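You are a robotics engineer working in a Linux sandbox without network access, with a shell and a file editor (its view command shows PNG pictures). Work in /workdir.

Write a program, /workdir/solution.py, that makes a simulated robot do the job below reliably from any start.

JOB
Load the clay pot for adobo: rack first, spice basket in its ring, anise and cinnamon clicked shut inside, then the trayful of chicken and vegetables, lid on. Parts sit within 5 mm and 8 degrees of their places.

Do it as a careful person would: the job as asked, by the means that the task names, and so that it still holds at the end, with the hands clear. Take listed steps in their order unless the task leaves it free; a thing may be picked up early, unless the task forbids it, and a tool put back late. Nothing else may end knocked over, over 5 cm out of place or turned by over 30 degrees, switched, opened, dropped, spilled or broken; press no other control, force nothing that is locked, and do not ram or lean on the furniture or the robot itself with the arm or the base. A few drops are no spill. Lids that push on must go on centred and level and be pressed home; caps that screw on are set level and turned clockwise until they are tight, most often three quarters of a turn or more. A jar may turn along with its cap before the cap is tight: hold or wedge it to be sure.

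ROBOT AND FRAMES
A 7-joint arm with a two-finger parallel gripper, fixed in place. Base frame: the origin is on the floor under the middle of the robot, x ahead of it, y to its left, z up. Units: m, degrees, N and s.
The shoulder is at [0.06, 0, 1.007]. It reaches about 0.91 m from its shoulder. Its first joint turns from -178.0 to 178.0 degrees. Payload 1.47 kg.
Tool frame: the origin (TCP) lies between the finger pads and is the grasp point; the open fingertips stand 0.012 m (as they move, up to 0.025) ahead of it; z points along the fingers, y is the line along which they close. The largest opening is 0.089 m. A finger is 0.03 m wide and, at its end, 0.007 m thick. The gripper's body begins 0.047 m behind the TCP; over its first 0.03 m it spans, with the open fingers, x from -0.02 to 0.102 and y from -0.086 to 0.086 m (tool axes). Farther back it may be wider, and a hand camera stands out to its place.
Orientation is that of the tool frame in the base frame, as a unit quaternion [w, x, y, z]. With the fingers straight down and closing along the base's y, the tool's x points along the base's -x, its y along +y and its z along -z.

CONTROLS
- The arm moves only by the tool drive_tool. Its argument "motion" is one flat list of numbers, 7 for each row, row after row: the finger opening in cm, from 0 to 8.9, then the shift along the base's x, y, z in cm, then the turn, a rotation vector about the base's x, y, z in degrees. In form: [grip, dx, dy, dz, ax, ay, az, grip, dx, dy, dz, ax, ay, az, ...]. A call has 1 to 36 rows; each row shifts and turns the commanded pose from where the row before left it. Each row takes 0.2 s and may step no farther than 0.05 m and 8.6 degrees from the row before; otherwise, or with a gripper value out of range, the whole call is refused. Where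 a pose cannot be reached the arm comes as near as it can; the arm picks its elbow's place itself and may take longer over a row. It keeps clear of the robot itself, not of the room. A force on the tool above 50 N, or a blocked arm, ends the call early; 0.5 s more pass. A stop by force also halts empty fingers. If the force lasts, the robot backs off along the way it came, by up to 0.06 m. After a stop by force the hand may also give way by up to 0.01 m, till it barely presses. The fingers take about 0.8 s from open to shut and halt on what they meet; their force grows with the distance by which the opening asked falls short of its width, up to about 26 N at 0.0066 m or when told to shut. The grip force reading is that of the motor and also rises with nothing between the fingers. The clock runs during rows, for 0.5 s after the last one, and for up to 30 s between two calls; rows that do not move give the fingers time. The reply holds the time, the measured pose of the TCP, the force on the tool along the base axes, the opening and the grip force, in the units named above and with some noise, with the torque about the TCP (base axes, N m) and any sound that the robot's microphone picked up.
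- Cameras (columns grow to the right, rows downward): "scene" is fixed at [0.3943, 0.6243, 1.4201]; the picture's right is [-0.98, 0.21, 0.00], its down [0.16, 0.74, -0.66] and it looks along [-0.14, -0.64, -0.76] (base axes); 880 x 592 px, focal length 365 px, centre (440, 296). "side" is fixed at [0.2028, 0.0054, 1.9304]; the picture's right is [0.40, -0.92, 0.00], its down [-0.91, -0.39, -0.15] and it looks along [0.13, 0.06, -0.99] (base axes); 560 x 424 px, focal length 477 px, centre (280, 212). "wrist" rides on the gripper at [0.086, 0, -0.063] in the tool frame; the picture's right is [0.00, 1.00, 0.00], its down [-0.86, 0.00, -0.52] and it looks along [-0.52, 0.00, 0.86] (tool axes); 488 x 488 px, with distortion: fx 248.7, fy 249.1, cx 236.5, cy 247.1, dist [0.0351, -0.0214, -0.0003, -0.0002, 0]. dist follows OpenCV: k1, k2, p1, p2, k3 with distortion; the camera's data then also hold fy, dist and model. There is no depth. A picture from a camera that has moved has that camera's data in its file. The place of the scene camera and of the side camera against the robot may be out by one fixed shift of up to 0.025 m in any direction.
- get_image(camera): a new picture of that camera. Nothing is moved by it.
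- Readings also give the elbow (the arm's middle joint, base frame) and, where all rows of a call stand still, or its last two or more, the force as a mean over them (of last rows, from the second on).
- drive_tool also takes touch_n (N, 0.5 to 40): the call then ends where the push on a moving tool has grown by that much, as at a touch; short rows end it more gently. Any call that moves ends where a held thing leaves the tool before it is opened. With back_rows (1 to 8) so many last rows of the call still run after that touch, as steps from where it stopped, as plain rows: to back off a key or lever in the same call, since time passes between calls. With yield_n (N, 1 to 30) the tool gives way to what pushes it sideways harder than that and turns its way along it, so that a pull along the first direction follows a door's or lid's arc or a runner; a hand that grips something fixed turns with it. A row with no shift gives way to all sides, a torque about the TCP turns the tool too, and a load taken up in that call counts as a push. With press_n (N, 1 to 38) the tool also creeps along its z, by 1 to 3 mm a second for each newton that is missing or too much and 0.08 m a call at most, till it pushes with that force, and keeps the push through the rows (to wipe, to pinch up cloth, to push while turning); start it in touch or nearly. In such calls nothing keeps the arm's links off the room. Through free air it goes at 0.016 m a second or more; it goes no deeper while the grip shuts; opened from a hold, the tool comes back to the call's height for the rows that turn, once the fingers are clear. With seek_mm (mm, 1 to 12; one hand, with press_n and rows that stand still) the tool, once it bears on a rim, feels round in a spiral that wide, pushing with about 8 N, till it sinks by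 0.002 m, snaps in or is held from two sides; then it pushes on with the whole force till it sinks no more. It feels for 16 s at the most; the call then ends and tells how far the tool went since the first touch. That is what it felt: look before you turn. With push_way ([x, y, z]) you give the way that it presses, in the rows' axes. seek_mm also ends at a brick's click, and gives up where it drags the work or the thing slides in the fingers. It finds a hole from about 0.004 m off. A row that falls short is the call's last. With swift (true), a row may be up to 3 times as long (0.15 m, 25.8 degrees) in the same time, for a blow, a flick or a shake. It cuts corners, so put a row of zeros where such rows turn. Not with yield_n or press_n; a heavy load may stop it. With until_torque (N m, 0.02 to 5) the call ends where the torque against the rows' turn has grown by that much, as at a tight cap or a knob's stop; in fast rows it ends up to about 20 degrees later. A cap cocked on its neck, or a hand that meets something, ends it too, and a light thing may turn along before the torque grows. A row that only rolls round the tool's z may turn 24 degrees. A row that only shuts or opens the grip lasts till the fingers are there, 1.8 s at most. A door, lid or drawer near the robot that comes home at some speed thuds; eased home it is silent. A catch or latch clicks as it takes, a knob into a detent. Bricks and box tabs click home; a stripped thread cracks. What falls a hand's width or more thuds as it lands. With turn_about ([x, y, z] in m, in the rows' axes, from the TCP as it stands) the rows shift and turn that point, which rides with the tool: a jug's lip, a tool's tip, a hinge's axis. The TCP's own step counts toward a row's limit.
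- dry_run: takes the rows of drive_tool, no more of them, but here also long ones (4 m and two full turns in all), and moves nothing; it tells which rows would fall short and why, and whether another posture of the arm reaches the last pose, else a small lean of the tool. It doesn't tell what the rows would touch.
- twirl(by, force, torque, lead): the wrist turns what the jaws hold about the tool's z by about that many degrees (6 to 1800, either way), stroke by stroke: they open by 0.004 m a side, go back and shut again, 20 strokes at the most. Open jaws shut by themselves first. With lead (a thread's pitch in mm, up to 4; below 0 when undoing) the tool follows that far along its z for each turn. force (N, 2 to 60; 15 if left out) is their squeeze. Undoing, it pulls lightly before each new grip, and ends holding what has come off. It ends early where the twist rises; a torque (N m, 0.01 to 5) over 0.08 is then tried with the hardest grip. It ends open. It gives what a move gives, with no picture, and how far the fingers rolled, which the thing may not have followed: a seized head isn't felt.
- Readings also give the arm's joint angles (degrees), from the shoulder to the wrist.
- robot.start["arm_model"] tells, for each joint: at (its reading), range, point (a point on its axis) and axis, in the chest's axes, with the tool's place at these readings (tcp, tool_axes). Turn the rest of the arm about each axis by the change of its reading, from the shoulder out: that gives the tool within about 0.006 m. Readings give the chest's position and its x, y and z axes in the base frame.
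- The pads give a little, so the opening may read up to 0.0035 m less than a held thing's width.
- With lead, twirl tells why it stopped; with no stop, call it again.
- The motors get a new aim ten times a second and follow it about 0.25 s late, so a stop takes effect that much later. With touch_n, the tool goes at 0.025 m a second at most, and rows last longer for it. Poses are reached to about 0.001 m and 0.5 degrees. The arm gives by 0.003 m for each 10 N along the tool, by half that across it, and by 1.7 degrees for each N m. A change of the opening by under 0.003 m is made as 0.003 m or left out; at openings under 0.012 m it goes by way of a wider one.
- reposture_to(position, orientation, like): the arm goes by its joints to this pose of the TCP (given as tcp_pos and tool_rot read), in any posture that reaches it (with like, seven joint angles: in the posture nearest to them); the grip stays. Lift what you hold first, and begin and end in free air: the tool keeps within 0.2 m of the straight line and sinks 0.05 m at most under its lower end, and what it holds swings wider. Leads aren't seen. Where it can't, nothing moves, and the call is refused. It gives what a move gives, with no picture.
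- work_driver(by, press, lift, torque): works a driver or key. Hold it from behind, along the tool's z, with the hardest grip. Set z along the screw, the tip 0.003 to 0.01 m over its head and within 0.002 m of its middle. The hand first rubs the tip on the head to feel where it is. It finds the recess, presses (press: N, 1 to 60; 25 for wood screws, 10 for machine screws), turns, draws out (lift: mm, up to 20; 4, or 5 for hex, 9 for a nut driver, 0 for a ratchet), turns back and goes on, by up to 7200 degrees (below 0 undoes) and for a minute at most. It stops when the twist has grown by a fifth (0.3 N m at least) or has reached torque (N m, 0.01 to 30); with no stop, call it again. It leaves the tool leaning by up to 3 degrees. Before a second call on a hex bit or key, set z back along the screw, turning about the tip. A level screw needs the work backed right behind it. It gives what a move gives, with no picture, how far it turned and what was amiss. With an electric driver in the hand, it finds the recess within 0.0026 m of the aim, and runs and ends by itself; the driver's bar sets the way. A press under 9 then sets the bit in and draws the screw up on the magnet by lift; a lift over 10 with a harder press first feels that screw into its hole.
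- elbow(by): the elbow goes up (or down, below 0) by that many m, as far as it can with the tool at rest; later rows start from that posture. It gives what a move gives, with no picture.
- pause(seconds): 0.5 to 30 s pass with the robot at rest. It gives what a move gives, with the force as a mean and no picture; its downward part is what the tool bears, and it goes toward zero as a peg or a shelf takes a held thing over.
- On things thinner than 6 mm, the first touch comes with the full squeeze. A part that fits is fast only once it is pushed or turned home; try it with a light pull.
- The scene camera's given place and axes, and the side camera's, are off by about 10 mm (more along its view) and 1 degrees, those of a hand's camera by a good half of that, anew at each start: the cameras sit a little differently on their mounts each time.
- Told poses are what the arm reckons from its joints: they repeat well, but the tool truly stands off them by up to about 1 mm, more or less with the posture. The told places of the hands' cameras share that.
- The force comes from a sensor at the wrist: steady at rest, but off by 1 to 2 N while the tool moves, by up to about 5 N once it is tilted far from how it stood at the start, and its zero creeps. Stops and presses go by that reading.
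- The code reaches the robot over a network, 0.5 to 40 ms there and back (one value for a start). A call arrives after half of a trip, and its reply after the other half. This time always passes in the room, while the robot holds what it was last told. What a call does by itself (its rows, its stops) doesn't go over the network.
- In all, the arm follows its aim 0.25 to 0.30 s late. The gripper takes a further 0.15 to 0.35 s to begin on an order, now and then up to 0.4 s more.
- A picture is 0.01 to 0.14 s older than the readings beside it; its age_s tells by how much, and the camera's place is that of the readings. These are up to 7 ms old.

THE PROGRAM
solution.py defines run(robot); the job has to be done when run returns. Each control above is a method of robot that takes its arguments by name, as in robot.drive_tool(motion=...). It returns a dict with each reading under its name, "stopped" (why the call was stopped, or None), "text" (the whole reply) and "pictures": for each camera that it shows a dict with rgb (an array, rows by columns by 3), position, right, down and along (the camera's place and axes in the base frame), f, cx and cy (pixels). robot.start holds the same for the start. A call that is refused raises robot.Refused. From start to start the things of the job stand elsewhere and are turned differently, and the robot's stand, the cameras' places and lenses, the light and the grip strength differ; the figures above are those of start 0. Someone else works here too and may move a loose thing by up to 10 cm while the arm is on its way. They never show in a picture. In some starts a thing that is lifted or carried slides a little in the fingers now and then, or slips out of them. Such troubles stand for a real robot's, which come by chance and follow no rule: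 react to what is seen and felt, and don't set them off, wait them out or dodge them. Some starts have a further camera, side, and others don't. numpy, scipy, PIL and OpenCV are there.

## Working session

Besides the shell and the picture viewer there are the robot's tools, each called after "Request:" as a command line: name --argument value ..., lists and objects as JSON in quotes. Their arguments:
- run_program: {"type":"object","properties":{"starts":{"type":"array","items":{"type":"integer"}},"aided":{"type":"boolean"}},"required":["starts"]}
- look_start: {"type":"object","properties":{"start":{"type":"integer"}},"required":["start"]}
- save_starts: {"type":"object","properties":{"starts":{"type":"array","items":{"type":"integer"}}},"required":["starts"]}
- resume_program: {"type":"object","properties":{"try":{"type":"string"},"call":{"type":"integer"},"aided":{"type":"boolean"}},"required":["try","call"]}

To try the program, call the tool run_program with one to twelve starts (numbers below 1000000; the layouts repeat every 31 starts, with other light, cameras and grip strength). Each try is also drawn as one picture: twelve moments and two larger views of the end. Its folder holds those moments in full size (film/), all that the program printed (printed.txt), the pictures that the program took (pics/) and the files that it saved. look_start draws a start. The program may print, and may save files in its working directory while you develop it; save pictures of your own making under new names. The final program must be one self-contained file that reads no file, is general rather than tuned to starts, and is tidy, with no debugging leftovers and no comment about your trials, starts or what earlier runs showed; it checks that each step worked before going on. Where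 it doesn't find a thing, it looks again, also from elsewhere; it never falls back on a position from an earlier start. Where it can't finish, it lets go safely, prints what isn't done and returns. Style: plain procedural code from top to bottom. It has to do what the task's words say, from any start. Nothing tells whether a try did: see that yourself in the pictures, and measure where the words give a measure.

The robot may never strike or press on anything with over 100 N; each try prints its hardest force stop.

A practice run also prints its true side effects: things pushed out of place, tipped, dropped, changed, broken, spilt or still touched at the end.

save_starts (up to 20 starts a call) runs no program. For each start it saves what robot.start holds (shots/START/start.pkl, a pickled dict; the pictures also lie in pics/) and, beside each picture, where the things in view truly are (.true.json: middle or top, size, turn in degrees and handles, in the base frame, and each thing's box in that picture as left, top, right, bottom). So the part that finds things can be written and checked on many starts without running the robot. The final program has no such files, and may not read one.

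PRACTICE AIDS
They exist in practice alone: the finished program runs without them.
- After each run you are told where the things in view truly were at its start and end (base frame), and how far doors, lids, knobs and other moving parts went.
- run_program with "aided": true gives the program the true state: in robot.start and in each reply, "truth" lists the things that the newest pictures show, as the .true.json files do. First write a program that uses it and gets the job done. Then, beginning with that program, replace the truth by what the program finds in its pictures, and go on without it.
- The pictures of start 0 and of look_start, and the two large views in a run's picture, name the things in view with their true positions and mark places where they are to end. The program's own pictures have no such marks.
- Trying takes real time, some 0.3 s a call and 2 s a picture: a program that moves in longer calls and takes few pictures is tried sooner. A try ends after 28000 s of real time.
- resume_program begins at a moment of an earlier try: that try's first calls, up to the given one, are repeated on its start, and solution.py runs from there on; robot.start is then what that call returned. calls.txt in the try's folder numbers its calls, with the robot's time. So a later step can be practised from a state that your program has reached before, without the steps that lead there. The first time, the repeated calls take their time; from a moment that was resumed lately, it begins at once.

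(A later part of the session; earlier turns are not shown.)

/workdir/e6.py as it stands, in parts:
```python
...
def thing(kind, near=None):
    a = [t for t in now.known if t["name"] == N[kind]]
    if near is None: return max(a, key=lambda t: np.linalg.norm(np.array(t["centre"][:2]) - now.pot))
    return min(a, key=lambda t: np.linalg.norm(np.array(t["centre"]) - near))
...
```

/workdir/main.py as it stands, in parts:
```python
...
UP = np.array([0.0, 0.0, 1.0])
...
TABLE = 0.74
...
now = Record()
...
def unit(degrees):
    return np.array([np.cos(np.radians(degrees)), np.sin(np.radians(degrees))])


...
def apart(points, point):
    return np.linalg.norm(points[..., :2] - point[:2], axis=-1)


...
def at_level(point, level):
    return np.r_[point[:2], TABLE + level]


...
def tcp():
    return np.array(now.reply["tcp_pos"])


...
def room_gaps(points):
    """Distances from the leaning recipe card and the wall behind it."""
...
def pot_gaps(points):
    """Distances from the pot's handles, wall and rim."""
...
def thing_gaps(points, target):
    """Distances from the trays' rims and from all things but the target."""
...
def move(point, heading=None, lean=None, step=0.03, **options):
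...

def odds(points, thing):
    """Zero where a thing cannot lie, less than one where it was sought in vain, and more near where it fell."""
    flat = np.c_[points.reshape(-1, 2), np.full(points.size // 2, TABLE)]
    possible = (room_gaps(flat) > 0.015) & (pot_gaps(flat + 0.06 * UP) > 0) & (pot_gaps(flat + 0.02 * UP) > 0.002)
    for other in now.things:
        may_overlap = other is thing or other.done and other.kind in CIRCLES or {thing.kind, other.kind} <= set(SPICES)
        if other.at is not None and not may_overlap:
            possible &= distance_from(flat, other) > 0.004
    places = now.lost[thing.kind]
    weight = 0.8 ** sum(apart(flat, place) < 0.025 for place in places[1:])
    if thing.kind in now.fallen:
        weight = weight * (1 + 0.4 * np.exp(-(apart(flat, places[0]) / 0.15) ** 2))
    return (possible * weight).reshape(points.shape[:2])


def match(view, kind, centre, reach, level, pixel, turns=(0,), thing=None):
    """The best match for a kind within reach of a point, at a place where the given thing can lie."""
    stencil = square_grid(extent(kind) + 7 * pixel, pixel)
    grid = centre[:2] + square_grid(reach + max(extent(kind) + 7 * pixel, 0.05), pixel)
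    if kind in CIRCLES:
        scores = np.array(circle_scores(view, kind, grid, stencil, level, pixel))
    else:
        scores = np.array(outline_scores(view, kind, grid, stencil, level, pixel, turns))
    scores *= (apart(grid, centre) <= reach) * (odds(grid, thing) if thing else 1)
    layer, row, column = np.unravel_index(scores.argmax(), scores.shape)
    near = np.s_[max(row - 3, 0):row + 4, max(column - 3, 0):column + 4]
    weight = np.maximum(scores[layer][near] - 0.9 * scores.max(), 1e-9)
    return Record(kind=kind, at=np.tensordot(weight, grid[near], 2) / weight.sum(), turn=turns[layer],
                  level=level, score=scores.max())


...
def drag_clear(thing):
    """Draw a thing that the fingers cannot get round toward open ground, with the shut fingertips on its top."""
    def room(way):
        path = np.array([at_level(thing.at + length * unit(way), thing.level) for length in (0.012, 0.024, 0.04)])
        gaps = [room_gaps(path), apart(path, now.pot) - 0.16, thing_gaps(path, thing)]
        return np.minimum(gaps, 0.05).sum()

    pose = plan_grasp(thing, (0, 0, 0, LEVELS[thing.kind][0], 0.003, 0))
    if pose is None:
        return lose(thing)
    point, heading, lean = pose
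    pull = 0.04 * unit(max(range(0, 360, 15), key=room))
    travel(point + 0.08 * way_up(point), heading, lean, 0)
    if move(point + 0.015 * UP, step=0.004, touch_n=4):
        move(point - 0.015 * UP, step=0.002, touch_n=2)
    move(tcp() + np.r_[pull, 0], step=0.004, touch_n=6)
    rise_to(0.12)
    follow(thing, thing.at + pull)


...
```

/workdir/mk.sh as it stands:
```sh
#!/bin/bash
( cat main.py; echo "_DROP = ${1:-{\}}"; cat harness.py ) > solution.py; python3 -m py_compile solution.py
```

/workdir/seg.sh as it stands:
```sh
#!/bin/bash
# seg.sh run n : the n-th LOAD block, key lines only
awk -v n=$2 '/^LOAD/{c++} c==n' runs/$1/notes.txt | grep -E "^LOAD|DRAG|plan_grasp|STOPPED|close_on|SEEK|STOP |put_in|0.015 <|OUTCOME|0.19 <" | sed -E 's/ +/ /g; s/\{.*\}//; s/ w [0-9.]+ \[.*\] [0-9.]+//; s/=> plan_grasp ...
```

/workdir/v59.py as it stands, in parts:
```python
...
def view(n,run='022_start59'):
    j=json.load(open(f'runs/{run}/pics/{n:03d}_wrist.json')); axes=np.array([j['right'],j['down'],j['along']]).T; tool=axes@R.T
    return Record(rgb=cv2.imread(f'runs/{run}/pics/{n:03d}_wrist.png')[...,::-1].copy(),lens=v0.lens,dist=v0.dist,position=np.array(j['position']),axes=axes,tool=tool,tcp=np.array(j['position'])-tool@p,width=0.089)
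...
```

Request:
run_program --starts '[10,11,12,13]' --aided true

```text
start 10: the program ran to its end; ended at 934 s after 541 calls; force stops 0; side effects: none; picture: runs/025_start10/film.png
truly, at the start (base frame, m): clay pot middle [0.412, 0.227, 0.781], turned -44.0 degrees; braising rack middle [0.875, 0.104, 0.753], turned 135.0 degrees; spice basket middle [0.347, 0.604, 0.763], turned 136.0 degrees; clay pot lid middle [0.662, -0.018, 0.767], turned 135.0 degrees; large star anise middle [0.203, 0.69, 0.748], turned -34.0 degrees; thick cinnamon quill middle [0.256, 0.742, 0.749], turned 135.0 degrees; plump drumstick middle [0.201, 0.387, 0.762], turned 4.0 degrees; plump drumstick middle [0.157, 0.445, 0.762], turned 11.0 degrees; large shiitake cap middle [0.084, 0.469, 0.755], turned -49.0 degrees; large shiitake cap middle [0.057, 0.533, 0.755], turned 21.0 degrees; small garlic head middle [0.14, 0.517, 0.763], turned -49.0 degrees; ginger chunk middle [0.255, 0.485, 0.753], turned -20.0 degrees; red onion half middle [0.14, 0.59, 0.756], turned -19.0 degrees; spice basket lid middle [0.282, 0.666, 0.755], turned 136.0 degrees; yellow tray middle [0.157, 0.479, 0.747], turned -49.0 degrees; leaflet middle [0.588, 0.397, 0.873], turned -45.0 degrees
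truly, at the end (base frame, m): clay pot middle [0.412, 0.227, 0.781], turned -44.0 degrees; braising rack middle [0.412, 0.228, 0.761], turned 121.0 degrees; spice basket middle [0.412, 0.228, 0.774], turned 131.0 degrees; clay pot lid middle [0.412, 0.226, 0.839], turned 140.0 degrees; large star anise middle [0.412, 0.228, 0.763], turned -22.0 degrees; thick cinnamon quill middle [0.413, 0.223, 0.773], turned 35.0 degrees; plump drumstick middle [0.363, 0.187, 0.77], turned 54.0 degrees; large shiitake cap middle [0.355, 0.253, 0.764], turned 17.0 degrees; large shiitake cap middle [0.479, 0.221, 0.766], turned 49.0 degrees; small garlic head middle [0.468, 0.164, 0.774], turned 50.0 degrees; red onion half middle [0.428, 0.163, 0.767], turned 121.0 degrees; spice basket lid middle [0.412, 0.228, 0.798], turned 138.0 degrees; leaflet middle [0.588, 0.397, 0.873], turned -45.0 degrees; yellow tray middle [0.158, 0.479, 0.747], turned -49.0 degrees

start 11: the program ran to its end; ended at 795 s after 458 calls; force stops 0; side effects: none; picture: runs/025_start11/film.png
truly, at the start (base frame, m): clay pot middle [0.405, -0.041, 0.781], turned -92.0 degrees; braising rack middle [0.644, -0.423, 0.753], turned 89.0 degrees; spice basket middle [0.619, 0.256, 0.763], turned 83.0 degrees; clay pot lid middle [0.404, -0.347, 0.767], turned 93.0 degrees; large star anise middle [0.602, 0.423, 0.748], turned -87.0 degrees; thick cinnamon quill middle [0.675, 0.411, 0.749], turned 81.0 degrees; plump drumstick middle [0.379, 0.194, 0.762], turned -32.0 degrees; plump drumstick middle [0.378, 0.267, 0.762], turned -25.0 degrees; large shiitake cap middle [0.333, 0.33, 0.755], turned -85.0 degrees; large shiitake cap middle [0.349, 0.397, 0.755], turned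 -15.0 degrees; small garlic head middle [0.407, 0.336, 0.763], turned -85.0 degrees; ginger chunk middle [0.481, 0.242, 0.753], turned -56.0 degrees; red onion half middle [0.45, 0.394, 0.756], turned -55.0 degrees; spice basket lid middle [0.63, 0.345, 0.755], turned 83.0 degrees; leaflet middle [0.65, -0.031, 0.873], turned -90.0 degrees
truly, at the end (base frame, m): clay pot middle [0.405, -0.041, 0.781], turned -92.0 degrees; braising rack middle [0.406, -0.042, 0.761], turned 89.0 degrees; spice basket middle [0.406, -0.041, 0.774], turned 82.0 degrees; clay pot lid middle [0.406, -0.041, 0.839], turned 92.0 degrees; large star anise middle [0.406, -0.04, 0.763], turned -68.0 degrees; thick cinnamon quill middle [0.404, -0.039, 0.773], turned -60.0 degrees; plump drumstick middle [0.467, -0.029, 0.773], turned 54.0 degrees; plump drumstick middle [0.344, -0.032, 0.773], turned -138.0 degrees; large shiitake cap middle [0.354, -0.095, 0.766], turned 71.0 degrees; large shiitake cap middle [0.463, -0.091, 0.771], turned 12.0 degrees; small garlic head middle [0.416, -0.097, 0.774], turned -63.0 degrees; ginger chunk middle [0.45, 0.031, 0.767], turned -92.0 degrees; red onion half middle [0.391, 0.023, 0.767], turned 15.0 degrees; spice basket lid middle [0.406, -0.041, 0.798], turned 87.0 degrees; leaflet middle [0.65, -0.031, 0.873], turned -90.0 degrees; yellow tray middle [0.398, 0.295, 0.747], turned -85.0 degrees

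start 12: the program ran to its end; ended at 1131 s after 634 calls; force stops 0; side effects: none; picture: runs/025_start12/film.png
truly, at the start (base frame, m): clay pot middle [0.389, 0.269, 0.781], turned -45.0 degrees; braising rack middle [0.86, 0.121, 0.753], turned 133.0 degrees; spice basket middle [0.324, 0.628, 0.763], turned 135.0 degrees; clay pot lid middle [0.585, 0.01, 0.767], turned 129.0 degrees; large star anise middle [0.181, 0.715, 0.748], turned -35.0 degrees; thick cinnamon quill middle [0.235, 0.766, 0.749], turned 134.0 degrees; plump drumstick middle [0.183, 0.414, 0.762], turned 11.0 degrees; plump drumstick middle [0.132, 0.467, 0.762], turned 18.0 degrees; large shiitake cap middle [0.056, 0.482, 0.755], turned -42.0 degrees; large shiitake cap middle [0.022, 0.542, 0.755], turned 28.0 degrees; small garlic head middle [0.106, 0.536, 0.763], turned -42.0 degrees; ginger chunk middle [0.224, 0.519, 0.753], turned -13.0 degrees; red onion half middle [0.097, 0.609, 0.756], turned -12.0 degrees; spice basket lid middle [0.26, 0.691, 0.755], turned 135.0 degrees; leaflet middle [0.553, 0.433, 0.873], turned -45.0 degrees
truly, at the end (base frame, m): clay pot middle [0.388, 0.268, 0.781], turned -45.0 degrees; braising rack middle [0.39, 0.268, 0.761], turned 123.0 degrees; spice basket middle [0.391, 0.268, 0.774], turned 139.0 degrees; clay pot lid middle [0.388, 0.266, 0.839], turned 128.0 degrees; large star anise middle [0.39, 0.269, 0.763], turned -35.0 degrees; thick cinnamon quill middle [0.051, 0.611, 0.749], turned 121.0 degrees; plump drumstick middle [0.347, 0.232, 0.769], turned -131.0 degrees; plump drumstick middle [0.426, 0.316, 0.773], turned 109.0 degrees; large shiitake cap middle [0.459, 0.263, 0.766], turned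 2.0 degrees; large shiitake cap middle [0.413, 0.202, 0.766], turned 34.0 degrees; small garlic head middle [0.451, 0.217, 0.77], turned 160.0 degrees; ginger chunk middle [0.364, 0.332, 0.764], turned -119.0 degrees; red onion half middle [0.33, 0.301, 0.767], turned 86.0 degrees; spice basket lid middle [0.391, 0.268, 0.798], turned 131.0 degrees; leaflet middle [0.553, 0.433, 0.873], turned -45.0 degrees; yellow tray middle [0.127, 0.501, 0.747], turned -42.0 degrees

start 13: the program ran to its end; ended at 933 s after 533 calls; force stops 0; side effects: none; picture: runs/025_start13/film.png
truly, at the start (base frame, m): clay pot middle [0.411, -0.049, 0.781], turned -90.0 degrees; braising rack middle [0.646, -0.361, 0.753], turned 90.0 degrees; spice basket middle [0.641, 0.247, 0.763], turned 90.0 degrees; clay pot lid middle [0.394, -0.377, 0.767], turned 171.0 degrees; large star anise middle [0.603, 0.41, 0.748], turned -80.0 degrees; thick cinnamon quill middle [0.677, 0.408, 0.749], turned 89.0 degrees; plump drumstick middle [0.385, 0.167, 0.762], turned -37.0 degrees; plump drumstick middle [0.391, 0.24, 0.762], turned -30.0 degrees; large shiitake cap middle [0.351, 0.306, 0.755], turned -90.0 degrees; large shiitake cap middle [0.373, 0.372, 0.755], turned -20.0 degrees; small garlic head middle [0.425, 0.306, 0.763], turned -90.0 degrees; ginger chunk middle [0.491, 0.206, 0.753], turned -61.0 degrees; red onion half middle [0.474, 0.361, 0.756], turned -60.0 degrees; spice basket lid middle [0.641, 0.337, 0.755], turned 90.0 degrees; leaflet middle [0.647, -0.035, 0.873], turned -90.0 degrees
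truly, at the end (base frame, m): clay pot middle [0.411, -0.049, 0.781], turned -90.0 degrees; braising rack middle [0.408, -0.047, 0.761], turned 94.0 degrees; spice basket middle [0.408, -0.048, 0.774], turned 87.0 degrees; clay pot lid middle [0.411, -0.048, 0.839], turned 171.0 degrees; large star anise middle [0.408, -0.046, 0.763], turned 62.0 degrees; thick cinnamon quill middle [0.406, -0.048, 0.773], turned 55.0 degrees; plump drumstick middle [0.445, -0.018, 0.774], turned 75.0 degrees; plump drumstick middle [0.375, 0.006, 0.776], turned 167.0 degrees; large shiitake cap middle [0.448, -0.121, 0.766], turned -160.0 degrees; large shiitake cap middle [0.367, -0.108, 0.766], turned -2.0 degrees; small garlic head middle [0.408, -0.119, 0.775], turned -71.0 degrees; ginger chunk middle [0.479, -0.027, 0.771], turned -176.0 degrees; red onion half middle [0.343, -0.061, 0.767], turned -96.0 degrees; spice basket lid middle [0.408, -0.048, 0.798], turned 91.0 degrees; leaflet middle [0.647, -0.035, 0.873], turned -90.0 degrees; yellow tray middle [0.413, 0.266, 0.747], turned -90.0 degrees
```

```bash
cd /workdir && grep -HE "OUTCOME|DRAG" runs/025_*/notes.txt | sed 's/runs.025_//; s/.notes.txt:OUTCOME//; s/ views / v/; s/.*DRAG_CLEAR.*/  drag/' | tr -d "'" | cut -c1-170
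```

```text
  drag
start10 drumstick ok 98s v35-45 [201,387,762/t86/r264, 157,445,762/t86/r335, 255,301,754/t75/r173, 447,273,773/t86/r57]
  drag
  drag
  drag
  drag
start10 shiitake ok 49s v67-71 [84,469,755/t0/r408, 479,221,766/t0/r67, 359,262,764/t162/r64]
start10 onion ok 125s v71-86 [140,590,756/t0/r454, 278,360,752/t163/r189, 429,163,767/t162/r66]
start10 ginger ok 88s v86-95 [256,486,753/t90/r303, 342,383,749/t88/r171, 381,288,764/t88/r69]
start10 garlic ok 48s v95-99 [140,517,763/t0/r398, 468,164,774/t0/r84]
start11 drumstick ok 89s v35-44 [379,194,762/t86/r237, 378,267,762/t86/r309, 332,202,762/t86/r254, 467,-29,773/t86/r63]
start11 drumstick ok 96s v44-53 [467,-29,773/t86/r62, 378,267,762/t86/r310, 366,183,766/t95/r228, 344,-32,773/t86/r63]
start11 shiitake ok 48s v53-57 [333,330,755/t0/r379, 349,397,755/t0/r442, 463,-91,771/t26/r76]
start11 shiitake ok 92s v57-66 [333,330,755/t0/r378, 463,-91,771/t26/r76, 308,130,758/t45/r197, 354,-95,766/t0/r74]
start11 onion ok 47s v66-70 [450,394,756/t0/r438, 392,23,767/t150/r66]
start11 ginger ok 43s v70-74 [480,242,753/t90/r294, 450,31,767/t89/r86]
start11 garlic ok 47s v74-78 [406,336,763/t0/r378, 416,-97,774/t0/r56]
  drag
  drag
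  drag
  drag
  drag
  drag
start12 cinnamon the cinnamon could not be put in 416s v25-67 [235,766,749/t90/r522, 57,613,754/t74/r479, 58,614,749/t90/r479]
start12 drumstick ok 49s v77-81 [183,415,762/t86/r253, 426,316,773/t86/r61, 349,236,770/t80/r51]
start12 shiitake ok 52s v86-90 [459,264,766/t0/r70, 22,543,755/t0/r459, 413,203,766/t0/r69]
start12 onion ok 89s v90-99 [104,609,756/t0/r445, 152,532,756/t0/r355, 331,301,767/t0/r67]
start12 ginger ok 88s v99-108 [224,519,753/t90/r300, 227,484,753/t90/r270, 364,333,764/t90/r70]
start12 garlic ok 45s v108-112 [104,537,763/t0/r392, 452,218,770/t132/r80]
start13 anise ok 86s v20-29 [603,410,748/t0/r496, 443,439,744/t180/r488, 412,-45,763/t180/r3]
start13 drumstick ok 48s v39-43 [385,167,762/t86/r216, 391,240,762/t86/r288, 449,-18,774/t90/r48]
start13 drumstick ok 51s v43-47 [449,-18,774/t90/r48, 391,240,762/t86/r288, 376,6,776/t89/r64]
start13 shiitake ok 46s v47-51 [351,306,755/t0/r358, 373,372,755/t0/r421, 448,-121,766/t0/r82]
start13 shiitake ok 86s v51-60 [448,-121,766/t0/r82, 373,372,755/t0/r422, 353,322,755/t0/r375, 371,-105,766/t0/r70]
start13 onion ok 86s v60-69 [474,361,756/t0/r413, 402,168,756/t0/r216, 346,-60,767/t0/r67]
start13 ginger ok 143s v69-84 [491,206,753/t90/r266, 467,142,753/t90/r198, 479,-27,771/t62/r72]
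start13 garlic ok 82s v84-93 [425,306,763/t0/r354, 427,193,763/t0/r241, 408,-119,775/t4/r71]
```

```bash
cd /workdir && ./seg.sh 025_start10 7 44 | sed 's/; v[0-9]* 0.015/;/g'; ./seg.sh 025_start12 4 34; awk '/DRAG_CLEAR/{c++} c==1' runs/025_start12/notes.txt | head -9 | cut -c1-150
```

```text
LOAD <drumstick None 35>; SEEK <drumstick None 35>; v46 0.19 <drumstick [0.2829 0.218 ] 73 s0.42> err [ 27.9 -83. ]; DRAG_CLEAR <drumstick [0.2829 0.218 ] 73>; SEEK <drumstick None 73>; v48 0.19 <drumstick [0.5286 0.2855] 140 s0.37> err [81.6 12.5]; DRAG_CLEAR <drumstick [0.5286 0.2855] 140>; SEEK <drumstick None 140>; v50 0.19 <drumstick [0.3825 0.3494] 5 s0.40> err [-64.5 76.4]; DRAG_CLEAR <drumstick [0.3825 0.3494] 5>; SEEK <drumstick None 5>; v52 0.19 <drumstick [0.4206 0.3532] 199 s0.42> err [-26.4 80.2]; DRAG_CLEAR <drumstick [0.4206 0.3532] 199>; SEEK <drumstick None 199>; v54 0.19 <drumstick [0.283 0.1915] 76 s0.34> err [ 28. -109.5]; v55 0.19 <drumstick [0.3367 0.3282] 19 s0.36> err [81.7 27.2]; v56 0.19 <drumstick [0.2557 0.3045] 344 s0.58> err [0.7 3.5]; plan () ([0.2268 0.3128 0.7689],336,0); <drumstick [0.2523 0.3052] 350 s0.43> err [-2.7 4.2]; <drumstick [0.2562 0.3042] 351 s0.37> err [1.2 3.2]; => close_on <drumstick [0.2562 0.3042] 351> True; => put_in True;

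LOAD <cinnamon [0.2359 0.7651] 33>; plan () ([0.2333 0.7634 0.7741],33,30); v25 0.015 <cinnamon [0.2353 0.767 ] 33 s0.55> err [0.3 1. ]; v26 0.015 <cinnamon [0.2352 0.7672] 33 s0.63> err [0.2 1.2]; => close_on <cinnamon [0.2352 0.7672] 33> True; STOP INJECTED DROP at [0.0775, 0.6022, 0.8715]; move [0.0776 0.603 0.8718] 33 30 off [-0.1 -0.8 -0.3] F [-0.3, 0.4, 0.1] STOPPED; => put_in False; v28 0.19 <cinnamon [0.0569 0.6128] 88 s0.86> err [-0.1 -0.2]; plan () ([0.0569 0.6128 0.77 ],80,0); v29 0.015 <cinnamon [0.0568 0.6105] 88 s0.83> err [-0.2 -2.5]; v30 0.015 <cinnamon [0.0558 0.6098] 90 s0.72> err [-1.2 -3.2]; move [0.0558 0.6098 0.77 ]  off [-0.9 -0.5 9.3] F [-0.3, 0.7, -0.3] STOPPED; plan (80) ([0.0558 0.6098 0.77 ],98,0); v31 0.015 <cinnamon [0.0592 0.6121] 87 s0.95> err [ 1.2 -1.9]; v32 0.015 <cinnamon [0.0584 0.6106] 88 s0.88> err [ 0.4 -3.4]; move [0.0584 0.6106 0.77 ]  off [-0.8 0.7 12.7] F [-0.3, 0.5, -0.2] STOPPED; plan (80,98) ([0.0584 0.6106 0.77 ],72,0); DRAG_CLEAR <cinnamon [0.0584 0.6106] 88>; plan ([0.0584 0.6106 0.7784],50.15,0); move [0.0584 0.6106 0.7634]  off [-0.1 -0.6 15.4] F [-0.2, 0.8, 0.4] STOPPED; v34 0.19 <cinnamon [0.0595 0.6126] 81 s0.74> err [ 1.5 -1.4]; plan () ([0.0595 0.6126 0.77 ],81,0); v35 0.015 <cinnamon [0.0586 0.6122] 83 s0.95> err [ 0.6 -1.8]; v36 0.015 <cinnamon [0.058 0.6104] 87 s0.87> err [ 0. -3.6]; move [0.058 0.6104 0.77 ]  off [-0.7 0.7 10.3] F [-0.3, 0.6, -0.3] STOPPED; plan (81) ([0.058 0.6104 0.77 ],95,0); v37 0.015 <cinnamon [0.0587 0.6121] 87 s0.92> err [ 0.7 -1.9]; v38 0.015 <cinnamon [0.0583 0.6106] 87 s0.84> err [ 0.3 -3.4]; move [0.0583 0.6106 0.77 ]  off [-0.3 0.5 10.1] F [-0.3, 0.5, -0.5] STOPPED; plan (81,95) ([0.0583 0.6106 0.77 ],63,0); DRAG_CLEAR <cinnamon [0.0583 0.6106] 87>; plan ([0.0583 0.6106 0.7784],50.16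,0); move [0.0583 0.6106 0.7634]  off [-0.4 0.5 15.4] F [-0.2, 0.4, 0.1] STOPPED;

 DRAG_CLEAR <cinnamon [0.0584 0.6106] 88>
  => plan_grasp <cinnamon [0.0584 0.6106] 88> (0,0,0,0.01,0.003) ([0.0584 0.6106 0.7784],50.15,0)
  move [0.0576 0.6113 0.86  ]  off [ 0.5 -0.5  0.3] F [-0.2, 0.4, -0.5] w 0.0319 [84 33  8 90 -5 57 -5] 273.8 
  move [0.0584 0.6106 0.8584] 50.15 0  off [-0.1  0.5  0.1] F [-0.3, 0.4, -0.1] w 0.0 [90 33  0 89  0 58 40] 278.5 
  move [0.0584 0.6106 0.7934] {'step': 0.004, 'touch_n': 4} off [-0.2  0.8  0.4] F [-0.1, 0.9, 0.0] w 0.0 [91 39 -1 92  1 50 39] 282.9 
  move [0.0584 0.6106 0.7634] {'step': 0.002, 'touch_n': 2} off [-0.1 -0.6 15.4] F [-0.2, 0.8, 0.4] w 0.0 [91 40 -1 92  1 48 39] 285.5 STOPPED
  move [0.03   0.6383 0.7788] {'step': 0.004, 'touch_n': 6} off [-0.3  0.4 -0.4] F [-0.2, 0.4, -0.3] w 0.0 [93 46 -1 82  1 52 42] 288.6 
  move [0.0297 0.6387 0.86  ]  off [-0.2  0.   0.6] F [-0.5, 0.5, -0.3] w 0.0 [93 39  0 80  0 62 43] 290.2 
  move [0.0295 0.6387 0.9   ]  off [ 0.5 -0.4  0.2] F [-0.2, 0.7, -0.5] w 0.0 [93 37  0 76  0 67 42] 291.7 
```

```bash
cd /workdir && python3 - <<'EOF'
s=open('main.py').read()
def rep(a,b,n=1):
    global s
    assert s.count(a)==n,(a,s.count(a))
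    s=s.replace(a,b)
rep('''def odds(points, thing):
    """Zero where a thing cannot lie, less than one where it was sought in vain, and more near where it fell."""
    flat = np.c_[points.reshape(-1, 2), np.full(points.size // 2, TABLE)]
    possible = (room_gaps(flat) > 0.015) & (pot_gaps(flat + 0.06 * UP) > 0) & (pot_gaps(flat + 0.02 * UP) > 0.002)
''','''def odds(view, points, thing):
    """Zero where a thing cannot lie in sight, less than one where it was sought in vain, more near where it fell."""
    flat = np.c_[points.reshape(-1, 2), np.full(points.size // 2, TABLE)]
    by_rim = flat + (view.position - flat) * 0.07 / (view.position[2] - TABLE)
    possible = np.where(apart(flat, now.pot) < 0.101, apart(by_rim, now.pot) < 0.12, apart(by_rim, now.pot) > 0.138)
    possible &= (pot_gaps(by_rim) > 0) & (room_gaps(flat) > 0.015)
''')
rep("odds(grid, thing)","odds(view, grid, thing)")
rep('''        path = np.array([at_level(thing.at + length * unit(way), thing.level) for length in (0.012, 0.024, 0.04)])
        gaps = [room_gaps(path), apart(path, now.pot) - 0.16, thing_gaps(path, thing)]
        return np.minimum(gaps, 0.05).sum()
''','''        path = np.array([at_level(thing.at + length * unit(way), thing.level) for length in np.linspace(0.01, 0.04, 6)])
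        gaps = np.min([room_gaps(path), apart(path, now.pot) - 0.13, thing_gaps(path, thing)], axis=0)
        return 3 * gaps.min() + gaps[-1]
''')
rep('''    move(tcp() + np.r_[pull, 0], step=0.004, touch_n=6)''','''    move(tcp() + np.r_[pull, -0.0015], step=0.004, touch_n=8)''')
open('main.py','w').write(s)
EOF
./mk.sh '{"onion":0.7,"anise":0.7,"cinnamon":0.8,"drumstick":0.5,"shiitake":0.5,"garlic":0.7,"ginger":1, "basket lid":0.4}'; awk 'length>120{print FILENAME": "FNR}' main.py
```

```text
(no output)
```

Request:
run_program --starts '[14,15,16,17,57]' --aided true

```text
start 14: the program ran to its end; ended at 2223 s after 1218 calls; force stops 0; side effects: none; picture: runs/026_start14/film.png
truly, at the start (base frame, m): clay pot middle [0.389, 0.269, 0.781], turned -45.0 degrees; braising rack middle [0.851, 0.129, 0.753], turned 134.0 degrees; spice basket middle [0.348, 0.632, 0.763], turned 141.0 degrees; clay pot lid middle [0.594, 0.038, 0.767], turned 133.0 degrees; large star anise middle [0.198, 0.706, 0.748], turned -29.0 degrees; thick cinnamon quill middle [0.247, 0.762, 0.749], turned 139.0 degrees; plump drumstick middle [0.21, 0.407, 0.762], turned 14.0 degrees; plump drumstick middle [0.157, 0.457, 0.762], turned 21.0 degrees; large shiitake cap middle [0.08, 0.468, 0.755], turned -39.0 degrees; large shiitake cap middle [0.044, 0.526, 0.755], turned 31.0 degrees; small garlic head middle [0.127, 0.525, 0.763], turned -39.0 degrees; ginger chunk middle [0.246, 0.513, 0.753], turned -10.0 degrees; red onion half middle [0.115, 0.597, 0.756], turned -9.0 degrees; spice basket lid middle [0.279, 0.689, 0.755], turned 141.0 degrees; leaflet middle [0.553, 0.433, 0.873], turned -45.0 degrees
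truly, at the end (base frame, m): clay pot middle [0.39, 0.268, 0.781], turned -46.0 degrees; braising rack middle [0.391, 0.27, 0.761], turned 123.0 degrees; spice basket middle [0.392, 0.27, 0.774], turned 143.0 degrees; clay pot lid middle [0.391, 0.27, 0.839], turned 137.0 degrees; large star anise middle [0.391, 0.271, 0.763], turned -24.0 degrees; thick cinnamon quill middle [0.391, 0.27, 0.773], turned 162.0 degrees; plump drumstick middle [0.329, 0.259, 0.773], turned -87.0 degrees; plump drumstick middle [0.422, 0.316, 0.773], turned 108.0 degrees; large shiitake cap middle [0.462, 0.263, 0.766], turned 18.0 degrees; large shiitake cap middle [0.405, 0.2, 0.766], turned 36.0 degrees; small garlic head middle [0.302, 0.363, 0.756], turned 154.0 degrees; ginger chunk middle [0.35, 0.342, 0.772], turned 135.0 degrees; red onion half middle [0.327, 0.314, 0.767], turned 61.0 degrees; spice basket lid middle [0.392, 0.27, 0.798], turned 137.0 degrees; leaflet middle [0.553, 0.433, 0.873], turned -45.0 degrees; yellow tray middle [0.147, 0.489, 0.747], turned -39.0 degrees

start 15: the program ran to its end; ended at 831 s after 482 calls; force stops 0; side effects: none; picture: runs/026_start15/film.png
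truly, at the start (base frame, m): clay pot middle [0.404, 0.033, 0.781], turned -91.0 degrees; braising rack middle [0.649, -0.388, 0.753], turned 90.0 degrees; spice basket middle [0.622, 0.295, 0.763], turned 88.0 degrees; clay pot lid middle [0.415, -0.295, 0.767], turned 90.0 degrees; large star anise middle [0.589, 0.459, 0.748], turned -82.0 degrees; thick cinnamon quill middle [0.663, 0.454, 0.749], turned 87.0 degrees; plump drumstick middle [0.366, 0.274, 0.762], turned -34.0 degrees; plump drumstick middle [0.368, 0.347, 0.762], turned -27.0 degrees; large shiitake cap middle [0.326, 0.412, 0.755], turned -88.0 degrees; large shiitake cap middle [0.346, 0.478, 0.755], turned -18.0 degrees; small garlic head middle [0.4, 0.414, 0.763], turned -88.0 degrees; ginger chunk middle [0.47, 0.317, 0.753], turned -59.0 degrees; red onion half middle [0.446, 0.471, 0.756], turned -58.0 degrees; spice basket lid middle [0.625, 0.385, 0.755], turned 88.0 degrees; yellow tray middle [0.389, 0.374, 0.747], turned -88.0 degrees; white tray middle [0.624, 0.371, 0.747], turned -92.0 degrees
truly, at the end (base frame, m): clay pot middle [0.404, 0.033, 0.781], turned -91.0 degrees; braising rack middle [0.404, 0.032, 0.761], turned 89.0 degrees; spice basket middle [0.404, 0.031, 0.774], turned 89.0 degrees; clay pot lid middle [0.403, 0.032, 0.839], turned 83.0 degrees; large star anise middle [0.41, 0.041, 0.763], turned -89.0 degrees; thick cinnamon quill middle [0.403, 0.035, 0.775], turned 76.0 degrees; plump drumstick middle [0.34, 0.045, 0.769], turned 176.0 degrees; plump drumstick middle [0.427, 0.091, 0.773], turned 28.0 degrees; large shiitake cap middle [0.376, -0.031, 0.766], turned -50.0 degrees; large shiitake cap middle [0.451, -0.02, 0.766], turned 30.0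 degrees; small garlic head middle [0.437, -0.01, 0.791], turned -86.0 degrees; ginger chunk middle [0.382, 0.127, 0.773], turned 72.0 degrees; red onion half middle [0.479, 0.047, 0.767], turned -118.0 degrees; spice basket lid middle [0.404, 0.031, 0.798], turned 90.0 degrees; leaflet middle [0.647, 0.015, 0.873], turned -90.0 degrees; yellow tray middle [0.39, 0.369, 0.747], turned -88.0 degrees

start 16: the program ran to its end; ended at 1529 s after 948 calls; force stops 0; side effects: none; picture: runs/026_start16/film.png
truly, at the start (base frame, m): clay pot middle [0.46, 0.269, 0.781], turned -45.0 degrees; braising rack middle [0.91, 0.139, 0.753], turned 135.0 degrees; spice basket middle [0.401, 0.621, 0.763], turned 136.0 degrees; clay pot lid middle [0.681, 0.031, 0.767], turned 135.0 degrees; large star anise middle [0.257, 0.707, 0.748], turned -34.0 degrees; thick cinnamon quill middle [0.31, 0.759, 0.749], turned 135.0 degrees; plump drumstick middle [0.238, 0.405, 0.762], turned 6.0 degrees; plump drumstick middle [0.192, 0.462, 0.762], turned 13.0 degrees; large shiitake cap middle [0.118, 0.483, 0.755], turned -47.0 degrees; large shiitake cap middle [0.089, 0.546, 0.755], turned 23.0 degrees; small garlic head middle [0.172, 0.533, 0.763], turned -47.0 degrees; ginger chunk middle [0.288, 0.505, 0.753], turned -18.0 degrees; red onion half middle [0.169, 0.606, 0.756], turned -17.0 degrees; spice basket lid middle [0.336, 0.684, 0.755], turned 136.0 degrees
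truly, at the end (base frame, m): clay pot middle [0.46, 0.269, 0.781], turned -45.0 degrees; braising rack middle [0.462, 0.27, 0.761], turned 120.0 degrees; spice basket middle [0.461, 0.27, 0.774], turned 140.0 degrees; clay pot lid middle [0.46, 0.269, 0.839], turned 137.0 degrees; large star anise middle [0.46, 0.269, 0.763], turned -25.0 degrees; thick cinnamon quill middle [0.461, 0.272, 0.775], turned -37.0 degrees; plump drumstick middle [0.496, 0.315, 0.773], turned 114.0 degrees; plump drumstick middle [0.392, 0.296, 0.786], turned -166.0 degrees; large shiitake cap middle [0.544, 0.267, 0.766], turned -31.0 degrees; large shiitake cap middle [0.474, 0.201, 0.766], turned 22.0 degrees; small garlic head middle [0.337, 0.34, 0.755], turned 57.0 degrees; ginger chunk middle [0.4, 0.228, 0.764], turned -17.0 degrees; red onion half middle [0.408, 0.315, 0.767], turned -38.0 degrees; spice basket lid middle [0.461, 0.27, 0.798], turned 134.0 degrees; leaflet middle [0.623, 0.433, 0.873], turned -45.0 degrees; yellow tray middle [0.201, 0.498, 0.747], turned -45.0 degrees

start 17: the program ran to its end; ended at 1241 s after 726 calls; force stops 0; side effects: none; picture: runs/026_start17/film.png
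truly, at the start (base frame, m): clay pot middle [0.392, 0.249, 0.781], turned -43.0 degrees; braising rack middle [0.859, 0.118, 0.753], turned 135.0 degrees; spice basket middle [0.289, 0.627, 0.763], turned 135.0 degrees; clay pot lid middle [0.64, -0.015, 0.767], turned -51.0 degrees; large star anise middle [0.147, 0.715, 0.748], turned -35.0 degrees; thick cinnamon quill middle [0.2, 0.766, 0.749], turned 134.0 degrees; plump drumstick middle [0.165, 0.422, 0.762], turned 10.0 degrees; plump drumstick middle [0.116, 0.476, 0.762], turned 17.0 degrees; large shiitake cap middle [0.04, 0.493, 0.755], turned -44.0 degrees; large shiitake cap middle [0.008, 0.554, 0.755], turned 26.0 degrees; small garlic head middle [0.091, 0.547, 0.763], turned -44.0 degrees; ginger chunk middle [0.209, 0.525, 0.753], turned -15.0 degrees; red onion half middle [0.085, 0.619, 0.756], turned -14.0 degrees; spice basket lid middle [0.225, 0.69, 0.755], turned 135.0 degrees; leaflet middle [0.553, 0.433, 0.873], turned -45.0 degrees
truly, at the end (base frame, m): clay pot middle [0.392, 0.249, 0.781], turned -43.0 degrees; braising rack middle [0.394, 0.253, 0.761], turned 124.0 degrees; spice basket middle [0.393, 0.253, 0.774], turned 132.0 degrees; clay pot lid middle [0.391, 0.25, 0.839], turned -53.0 degrees; large star anise middle [0.394, 0.253, 0.763], turned 21.0 degrees; thick cinnamon quill middle [0.394, 0.259, 0.773], turned 39.0 degrees; plump drumstick middle [0.344, 0.215, 0.773], turned -84.0 degrees; plump drumstick middle [0.431, 0.297, 0.773], turned 110.0 degrees; large shiitake cap middle [0.469, 0.245, 0.766], turned 7.0 degrees; large shiitake cap middle [0.412, 0.177, 0.766], turned 59.0 degrees; small garlic head middle [0.447, 0.206, 0.774], turned -26.0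 degrees; ginger chunk middle [0.355, 0.311, 0.764], turned 49.0 degrees; red onion half middle [0.331, 0.273, 0.767], turned 31.0 degrees; spice basket lid middle [0.393, 0.253, 0.798], turned 132.0 degrees; leaflet middle [0.553, 0.433, 0.873], turned -45.0 degrees; yellow tray middle [0.112, 0.51, 0.747], turned -44.0 degrees

start 57: the program ran to its end; ended at 820 s after 482 calls; force stops 0; side effects: none; picture: runs/026_start57/film.png
truly, at the start (base frame, m): clay pot middle [0.402, 0.054, 0.781], turned -92.0 degrees; braising rack middle [0.646, -0.365, 0.753], turned 92.0 degrees; spice basket middle [0.632, 0.339, 0.763], turned 92.0 degrees; clay pot lid middle [0.4, -0.36, 0.767], turned -3.0 degrees; large star anise middle [0.588, 0.5, 0.748], turned -78.0 degrees; thick cinnamon quill middle [0.662, 0.501, 0.749], turned 91.0 degrees; plump drumstick middle [0.386, 0.344, 0.762], turned -32.0 degrees; plump drumstick middle [0.385, 0.417, 0.762], turned -25.0 degrees; large shiitake cap middle [0.34, 0.48, 0.755], turned -85.0 degrees; large shiitake cap middle [0.356, 0.547, 0.755], turned -15.0 degrees; small garlic head middle [0.413, 0.486, 0.763], turned -85.0 degrees; ginger chunk middle [0.487, 0.392, 0.753], turned -56.0 degrees; red onion half middle [0.457, 0.545, 0.756], turned -55.0 degrees; spice basket lid middle [0.629, 0.429, 0.755], turned 92.0 degrees; yellow tray middle [0.404, 0.445, 0.747], turned -85.0 degrees
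truly, at the end (base frame, m): clay pot middle [0.402, 0.054, 0.781], turned -92.0 degrees; braising rack middle [0.406, 0.058, 0.761], turned 91.0 degrees; spice basket middle [0.406, 0.058, 0.774], turned 93.0 degrees; clay pot lid middle [0.4, -0.36, 0.767], turned -3.0 degrees; large star anise middle [0.404, 0.059, 0.763], turned 121.0 degrees; thick cinnamon quill middle [0.406, 0.052, 0.775], turned 59.0 degrees; plump drumstick middle [0.383, 0.345, 0.762], turned -32.0 degrees; plump drumstick middle [0.385, 0.417, 0.762], turned -25.0 degrees; large shiitake cap middle [0.34, 0.48, 0.755], turned -85.0 degrees; large shiitake cap middle [0.356, 0.547, 0.755], turned -15.0 degrees; small garlic head middle [0.413, 0.486, 0.763], turned -85.0 degrees; ginger chunk middle [0.486, 0.391, 0.753], turned -53.0 degrees; red onion half middle [0.454, 0.548, 0.756], turned -55.0 degrees; spice basket lid middle [0.521, 0.434, 0.764], turned 87.0 degrees
Stopped: the basket lid was not found. Not done: basket lid, drumstick, drumstick, shiitake, shiitake, onion, ginger, garlic, pot lid
```

```bash
cd /workdir && grep -HE "OUTCOME|DRAG" runs/026_*/notes.txt | sed 's/runs.026_//; s/.notes.txt:OUTCOME//; s/ views / v/; s/.*DRAG_CLEAR.*/  drag/' | tr -d "'" | awk '/drag/{printf "drag "; next} {t=$0; if ($0 ~ / ok [0-9][0-9]s/) printf "(%s ok) ", $2; else print "\n" substr(t,1,170)}'
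```

```text
drag drag 
start14 drumstick ok 229s v35-59 [200,408,762/t86/r234, 278,458,762/t86/r218, 189,409,762/t86/r243, 420,317,773/t86/r55]
(drumstick ok) (shiitake ok) (onion ok) drag drag drag drag drag drag drag drag drag 
start14 ginger the ginger could not be put in 558s v90-135 [236,516,753/t90/r292, 348,342,772/t58/r85]
drag drag drag drag drag 
start14 garlic the garlic was not found 809s v135-199 [119,513,763/t0/r366, 302,363,756/t130/r130]
(anise ok) (cinnamon ok) (drumstick ok) (drumstick ok) (shiitake ok) (onion ok) (ginger ok) (garlic ok) (cinnamon ok) (drumstick ok) (shiitake ok) (onion ok) 
start16 ginger ok 102s v66-75 [291,505,753/t90/r289, 324,489,753/t89/r258, 400,228,764/t91/r73]
drag drag drag drag drag drag 
start16 garlic the garlic was not found 774s v75-164 [171,527,763/t0/r387, 337,340,755/t132/r142]
(anise ok) drag drag 
start17 cinnamon ok 216s v29-52 [80,666,755/t111/r521, 80,652,749/t90/r510, 65,642,749/t90/r512, 393,256,773/t90/r7]

start17 basket lid ok 338s v52-83 [228,692,755/t0/r472, 144,602,762/t12/r431, 393,253,798/t0/r3]
(shiitake ok) (onion ok) (ginger ok) drag drag 
start57 anise ok 223s v20-41 [449,325,748/t180/r275, 475,326,748/t180/r281, 491,342,748/t180/r301, 404,59,763/t180/r5]
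(cinnamon ok) 
```

```bash
cd /workdir && for r in 026_start57 026_start17; do echo $r; grep -E "^mount|^LOAD|spot \[|in_hand|<pot \[.*0.12|0.12 <pot|0.012 <|HEARD snap" runs/$r/notes.txt | sed -E 's/^ +//; s/LOAD <([a-z ]+) .*/\n\1:/; s/find view[0-9]+ [0-9.]+ <([a-z ]+) \[[^]]*\][ 0-9]* (s[0-9.]+)> err/\1/; s/spot \[[^]]*\] err/spot/; s/in_hand True \[[^]]*\] err/hand/; s/ dz .*//; s/\[ +/[/; s/ +/ /g' | tr '\n' ' ' | sed 's/ drumstick:.*//' | cut -c1-1500; echo; done; ./seg.sh 026_start14 11 16 | cut -c1-1200
```

```text
026_start57
mount [-0.7 -6.5 14.4 0.1 -0.8 -0.4] True err [0.1 -0.4]  rack: spot [0.1 -0.4] hand [0. 0.] spot [0.1 -0.4] hand [0.2 -0.6] pot [0.3 -0.3] spot [0.3 -0.3] rack [0.3 0.1]  basket: pot [0. -0.9] spot [-0.6 -0.8] hand [-0.3 -0.3] spot [-0.9 0.7] hand [-2.7 2.5] pot [0.4 0. ] spot [-0.7 -1.6] basket [-0.5 1.1]  anise: pot [-0.2 0.6] pot [0. 0.5] pot [-0.1 0.2] pot [0.5 0.3] spot [-1. -0.9] spot [-0.9 -0.9] pot [0.3 0.1] spot [-1. -1.7] anise [-0. -1.]  cinnamon: pot [0. 0.3] pot [0.9 0.1] spot [-0.4 -1.2] spot [-0.5 -1. ] pot [0.9 0.4] spot [-0.9 -0.6] cinnamon [-1. 2.1]  basket lid: pot [0.3 0.2] pot [0.3 0.3] spot [-1.2 -1.1] in_hand False [-0.6 -0. 45.4] err [-6.6 -6.2] pot [-0.2 0.1] pot [0.2 0.2] spot [-1.2 -1.2] in_hand False [-0.1 -0. 45.5] err [-7.7 -6.2] pot [-0.2 0. ] 

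026_start17
mount [3.2 0.9 5.2 0.2 -0.1 0.1] True err [1.2 0.8]  rack: spot [1.2 0.8] hand [0.8 1.1] spot [1.2 0.8] hand [1.1 1. ] pot [1.2 1.1] spot [1.2 1.1] rack [0.7 2.1]  basket: pot [1.1 1.2] spot [0.8 1.9] hand [0.1 0.2] spot [0.9 2. ] hand [0.5 -0.7] pot [0.5 0.4] spot [0.5 -0.2] basket [1.2 1.1]  anise: pot [1.2 0.9] pot [0.7 0.7] spot [0.6 0.4] spot [0.8 0.3] pot [0.8 0.7] spot [0.9 0.1] anise [0.2 0.6]  cinnamon: pot [1.1 1. ] pot [1.1 1. ] pot [1.2 1. ] pot [1.1 0.1] spot [0.9 0. ] spot [1.2 0.1] pot [0.9 0.3] spot [1.1 -0.3] cinnamon [1.7 -0.9]  basket lid: pot [1.3 1.1] pot [0.9 1. ] spot [0.9 0.5] in_hand False [-0.4 0. 45.2] err [-1.9 -3.3] pot [1.3 0.9] pot [0.9 0.2] spot [0.9 -0.1] in_hand False [-0.1 -0. 46.9] err [-0.2 -3.5] pot [1.2 1.1] pot [0.6 0.4] spot [0.5 -0. ] in_hand False [-1.8 0. 46.8] err [-0.5 -4.7] pot [1.4 1. ] pot [0.8 0.6] spot [0.8 0.3] in_hand False [-1. -0. 47.] err [-0.7 -3.7] pot [1.2 0.9] pot [0.8 0.6] spot [0.7 0. ] hand [-0.2 -5.9] spot [0.8 0.2] hand [-2.5 -5.4] HEARD snap pot [1.2 1.2] spot [0.4 -0.6] basket lid [0.9 0.1] 

LOAD <ginger [0.2464 0.5146] 148>; plan () ([0.2464 0.5146 0.7708],148,0); v90 0.015 <ginger [0.2366 0.5156] 155 s0.53> err [ 0.6 -0.4]; plan () ([0.2366 0.5156 0.7708],155,0); v91 0.015 <ginger [0.2366 0.515 ] 158 s0.52> err [ 0.6 -1. ]; v92 0.015 <ginger [0.2367 0.516 ] 151 s0.45> err [ 0.7 -0. ]; => close_on <ginger [0.2367 0.516 ] 151> True; STOP INJECTED DROP at [0.3481, 0.3363, 0.8697]; move [0.4439 0.2237 0.8703] -129.8 0 off [-95.8 112.6 -0.6] F [-0.2, 0.1, 0.3] STOPPED; => put_in False; v94 0.19 <ginger [0.3448 0.3441] 36 s0.32> err [-3.2 2.1]; v95 0.19 <ginger [0.3333 0.4929] 122 s0.33> err [-14.7 150.9]; DRAG_CLEAR <ginger [0.3333 0.4929] 122>; plan ([0.3319 0.4931 0.7842],171,3); move [0.3319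 0.4931 0.7692]  off [0.4 0.1 9.1] F [0.0, 0.2, 0.8] STOPPED; v97 0.19 <ginger [0.2895 0.5385] 142 s0.31> err [-58.5 196.5];
```

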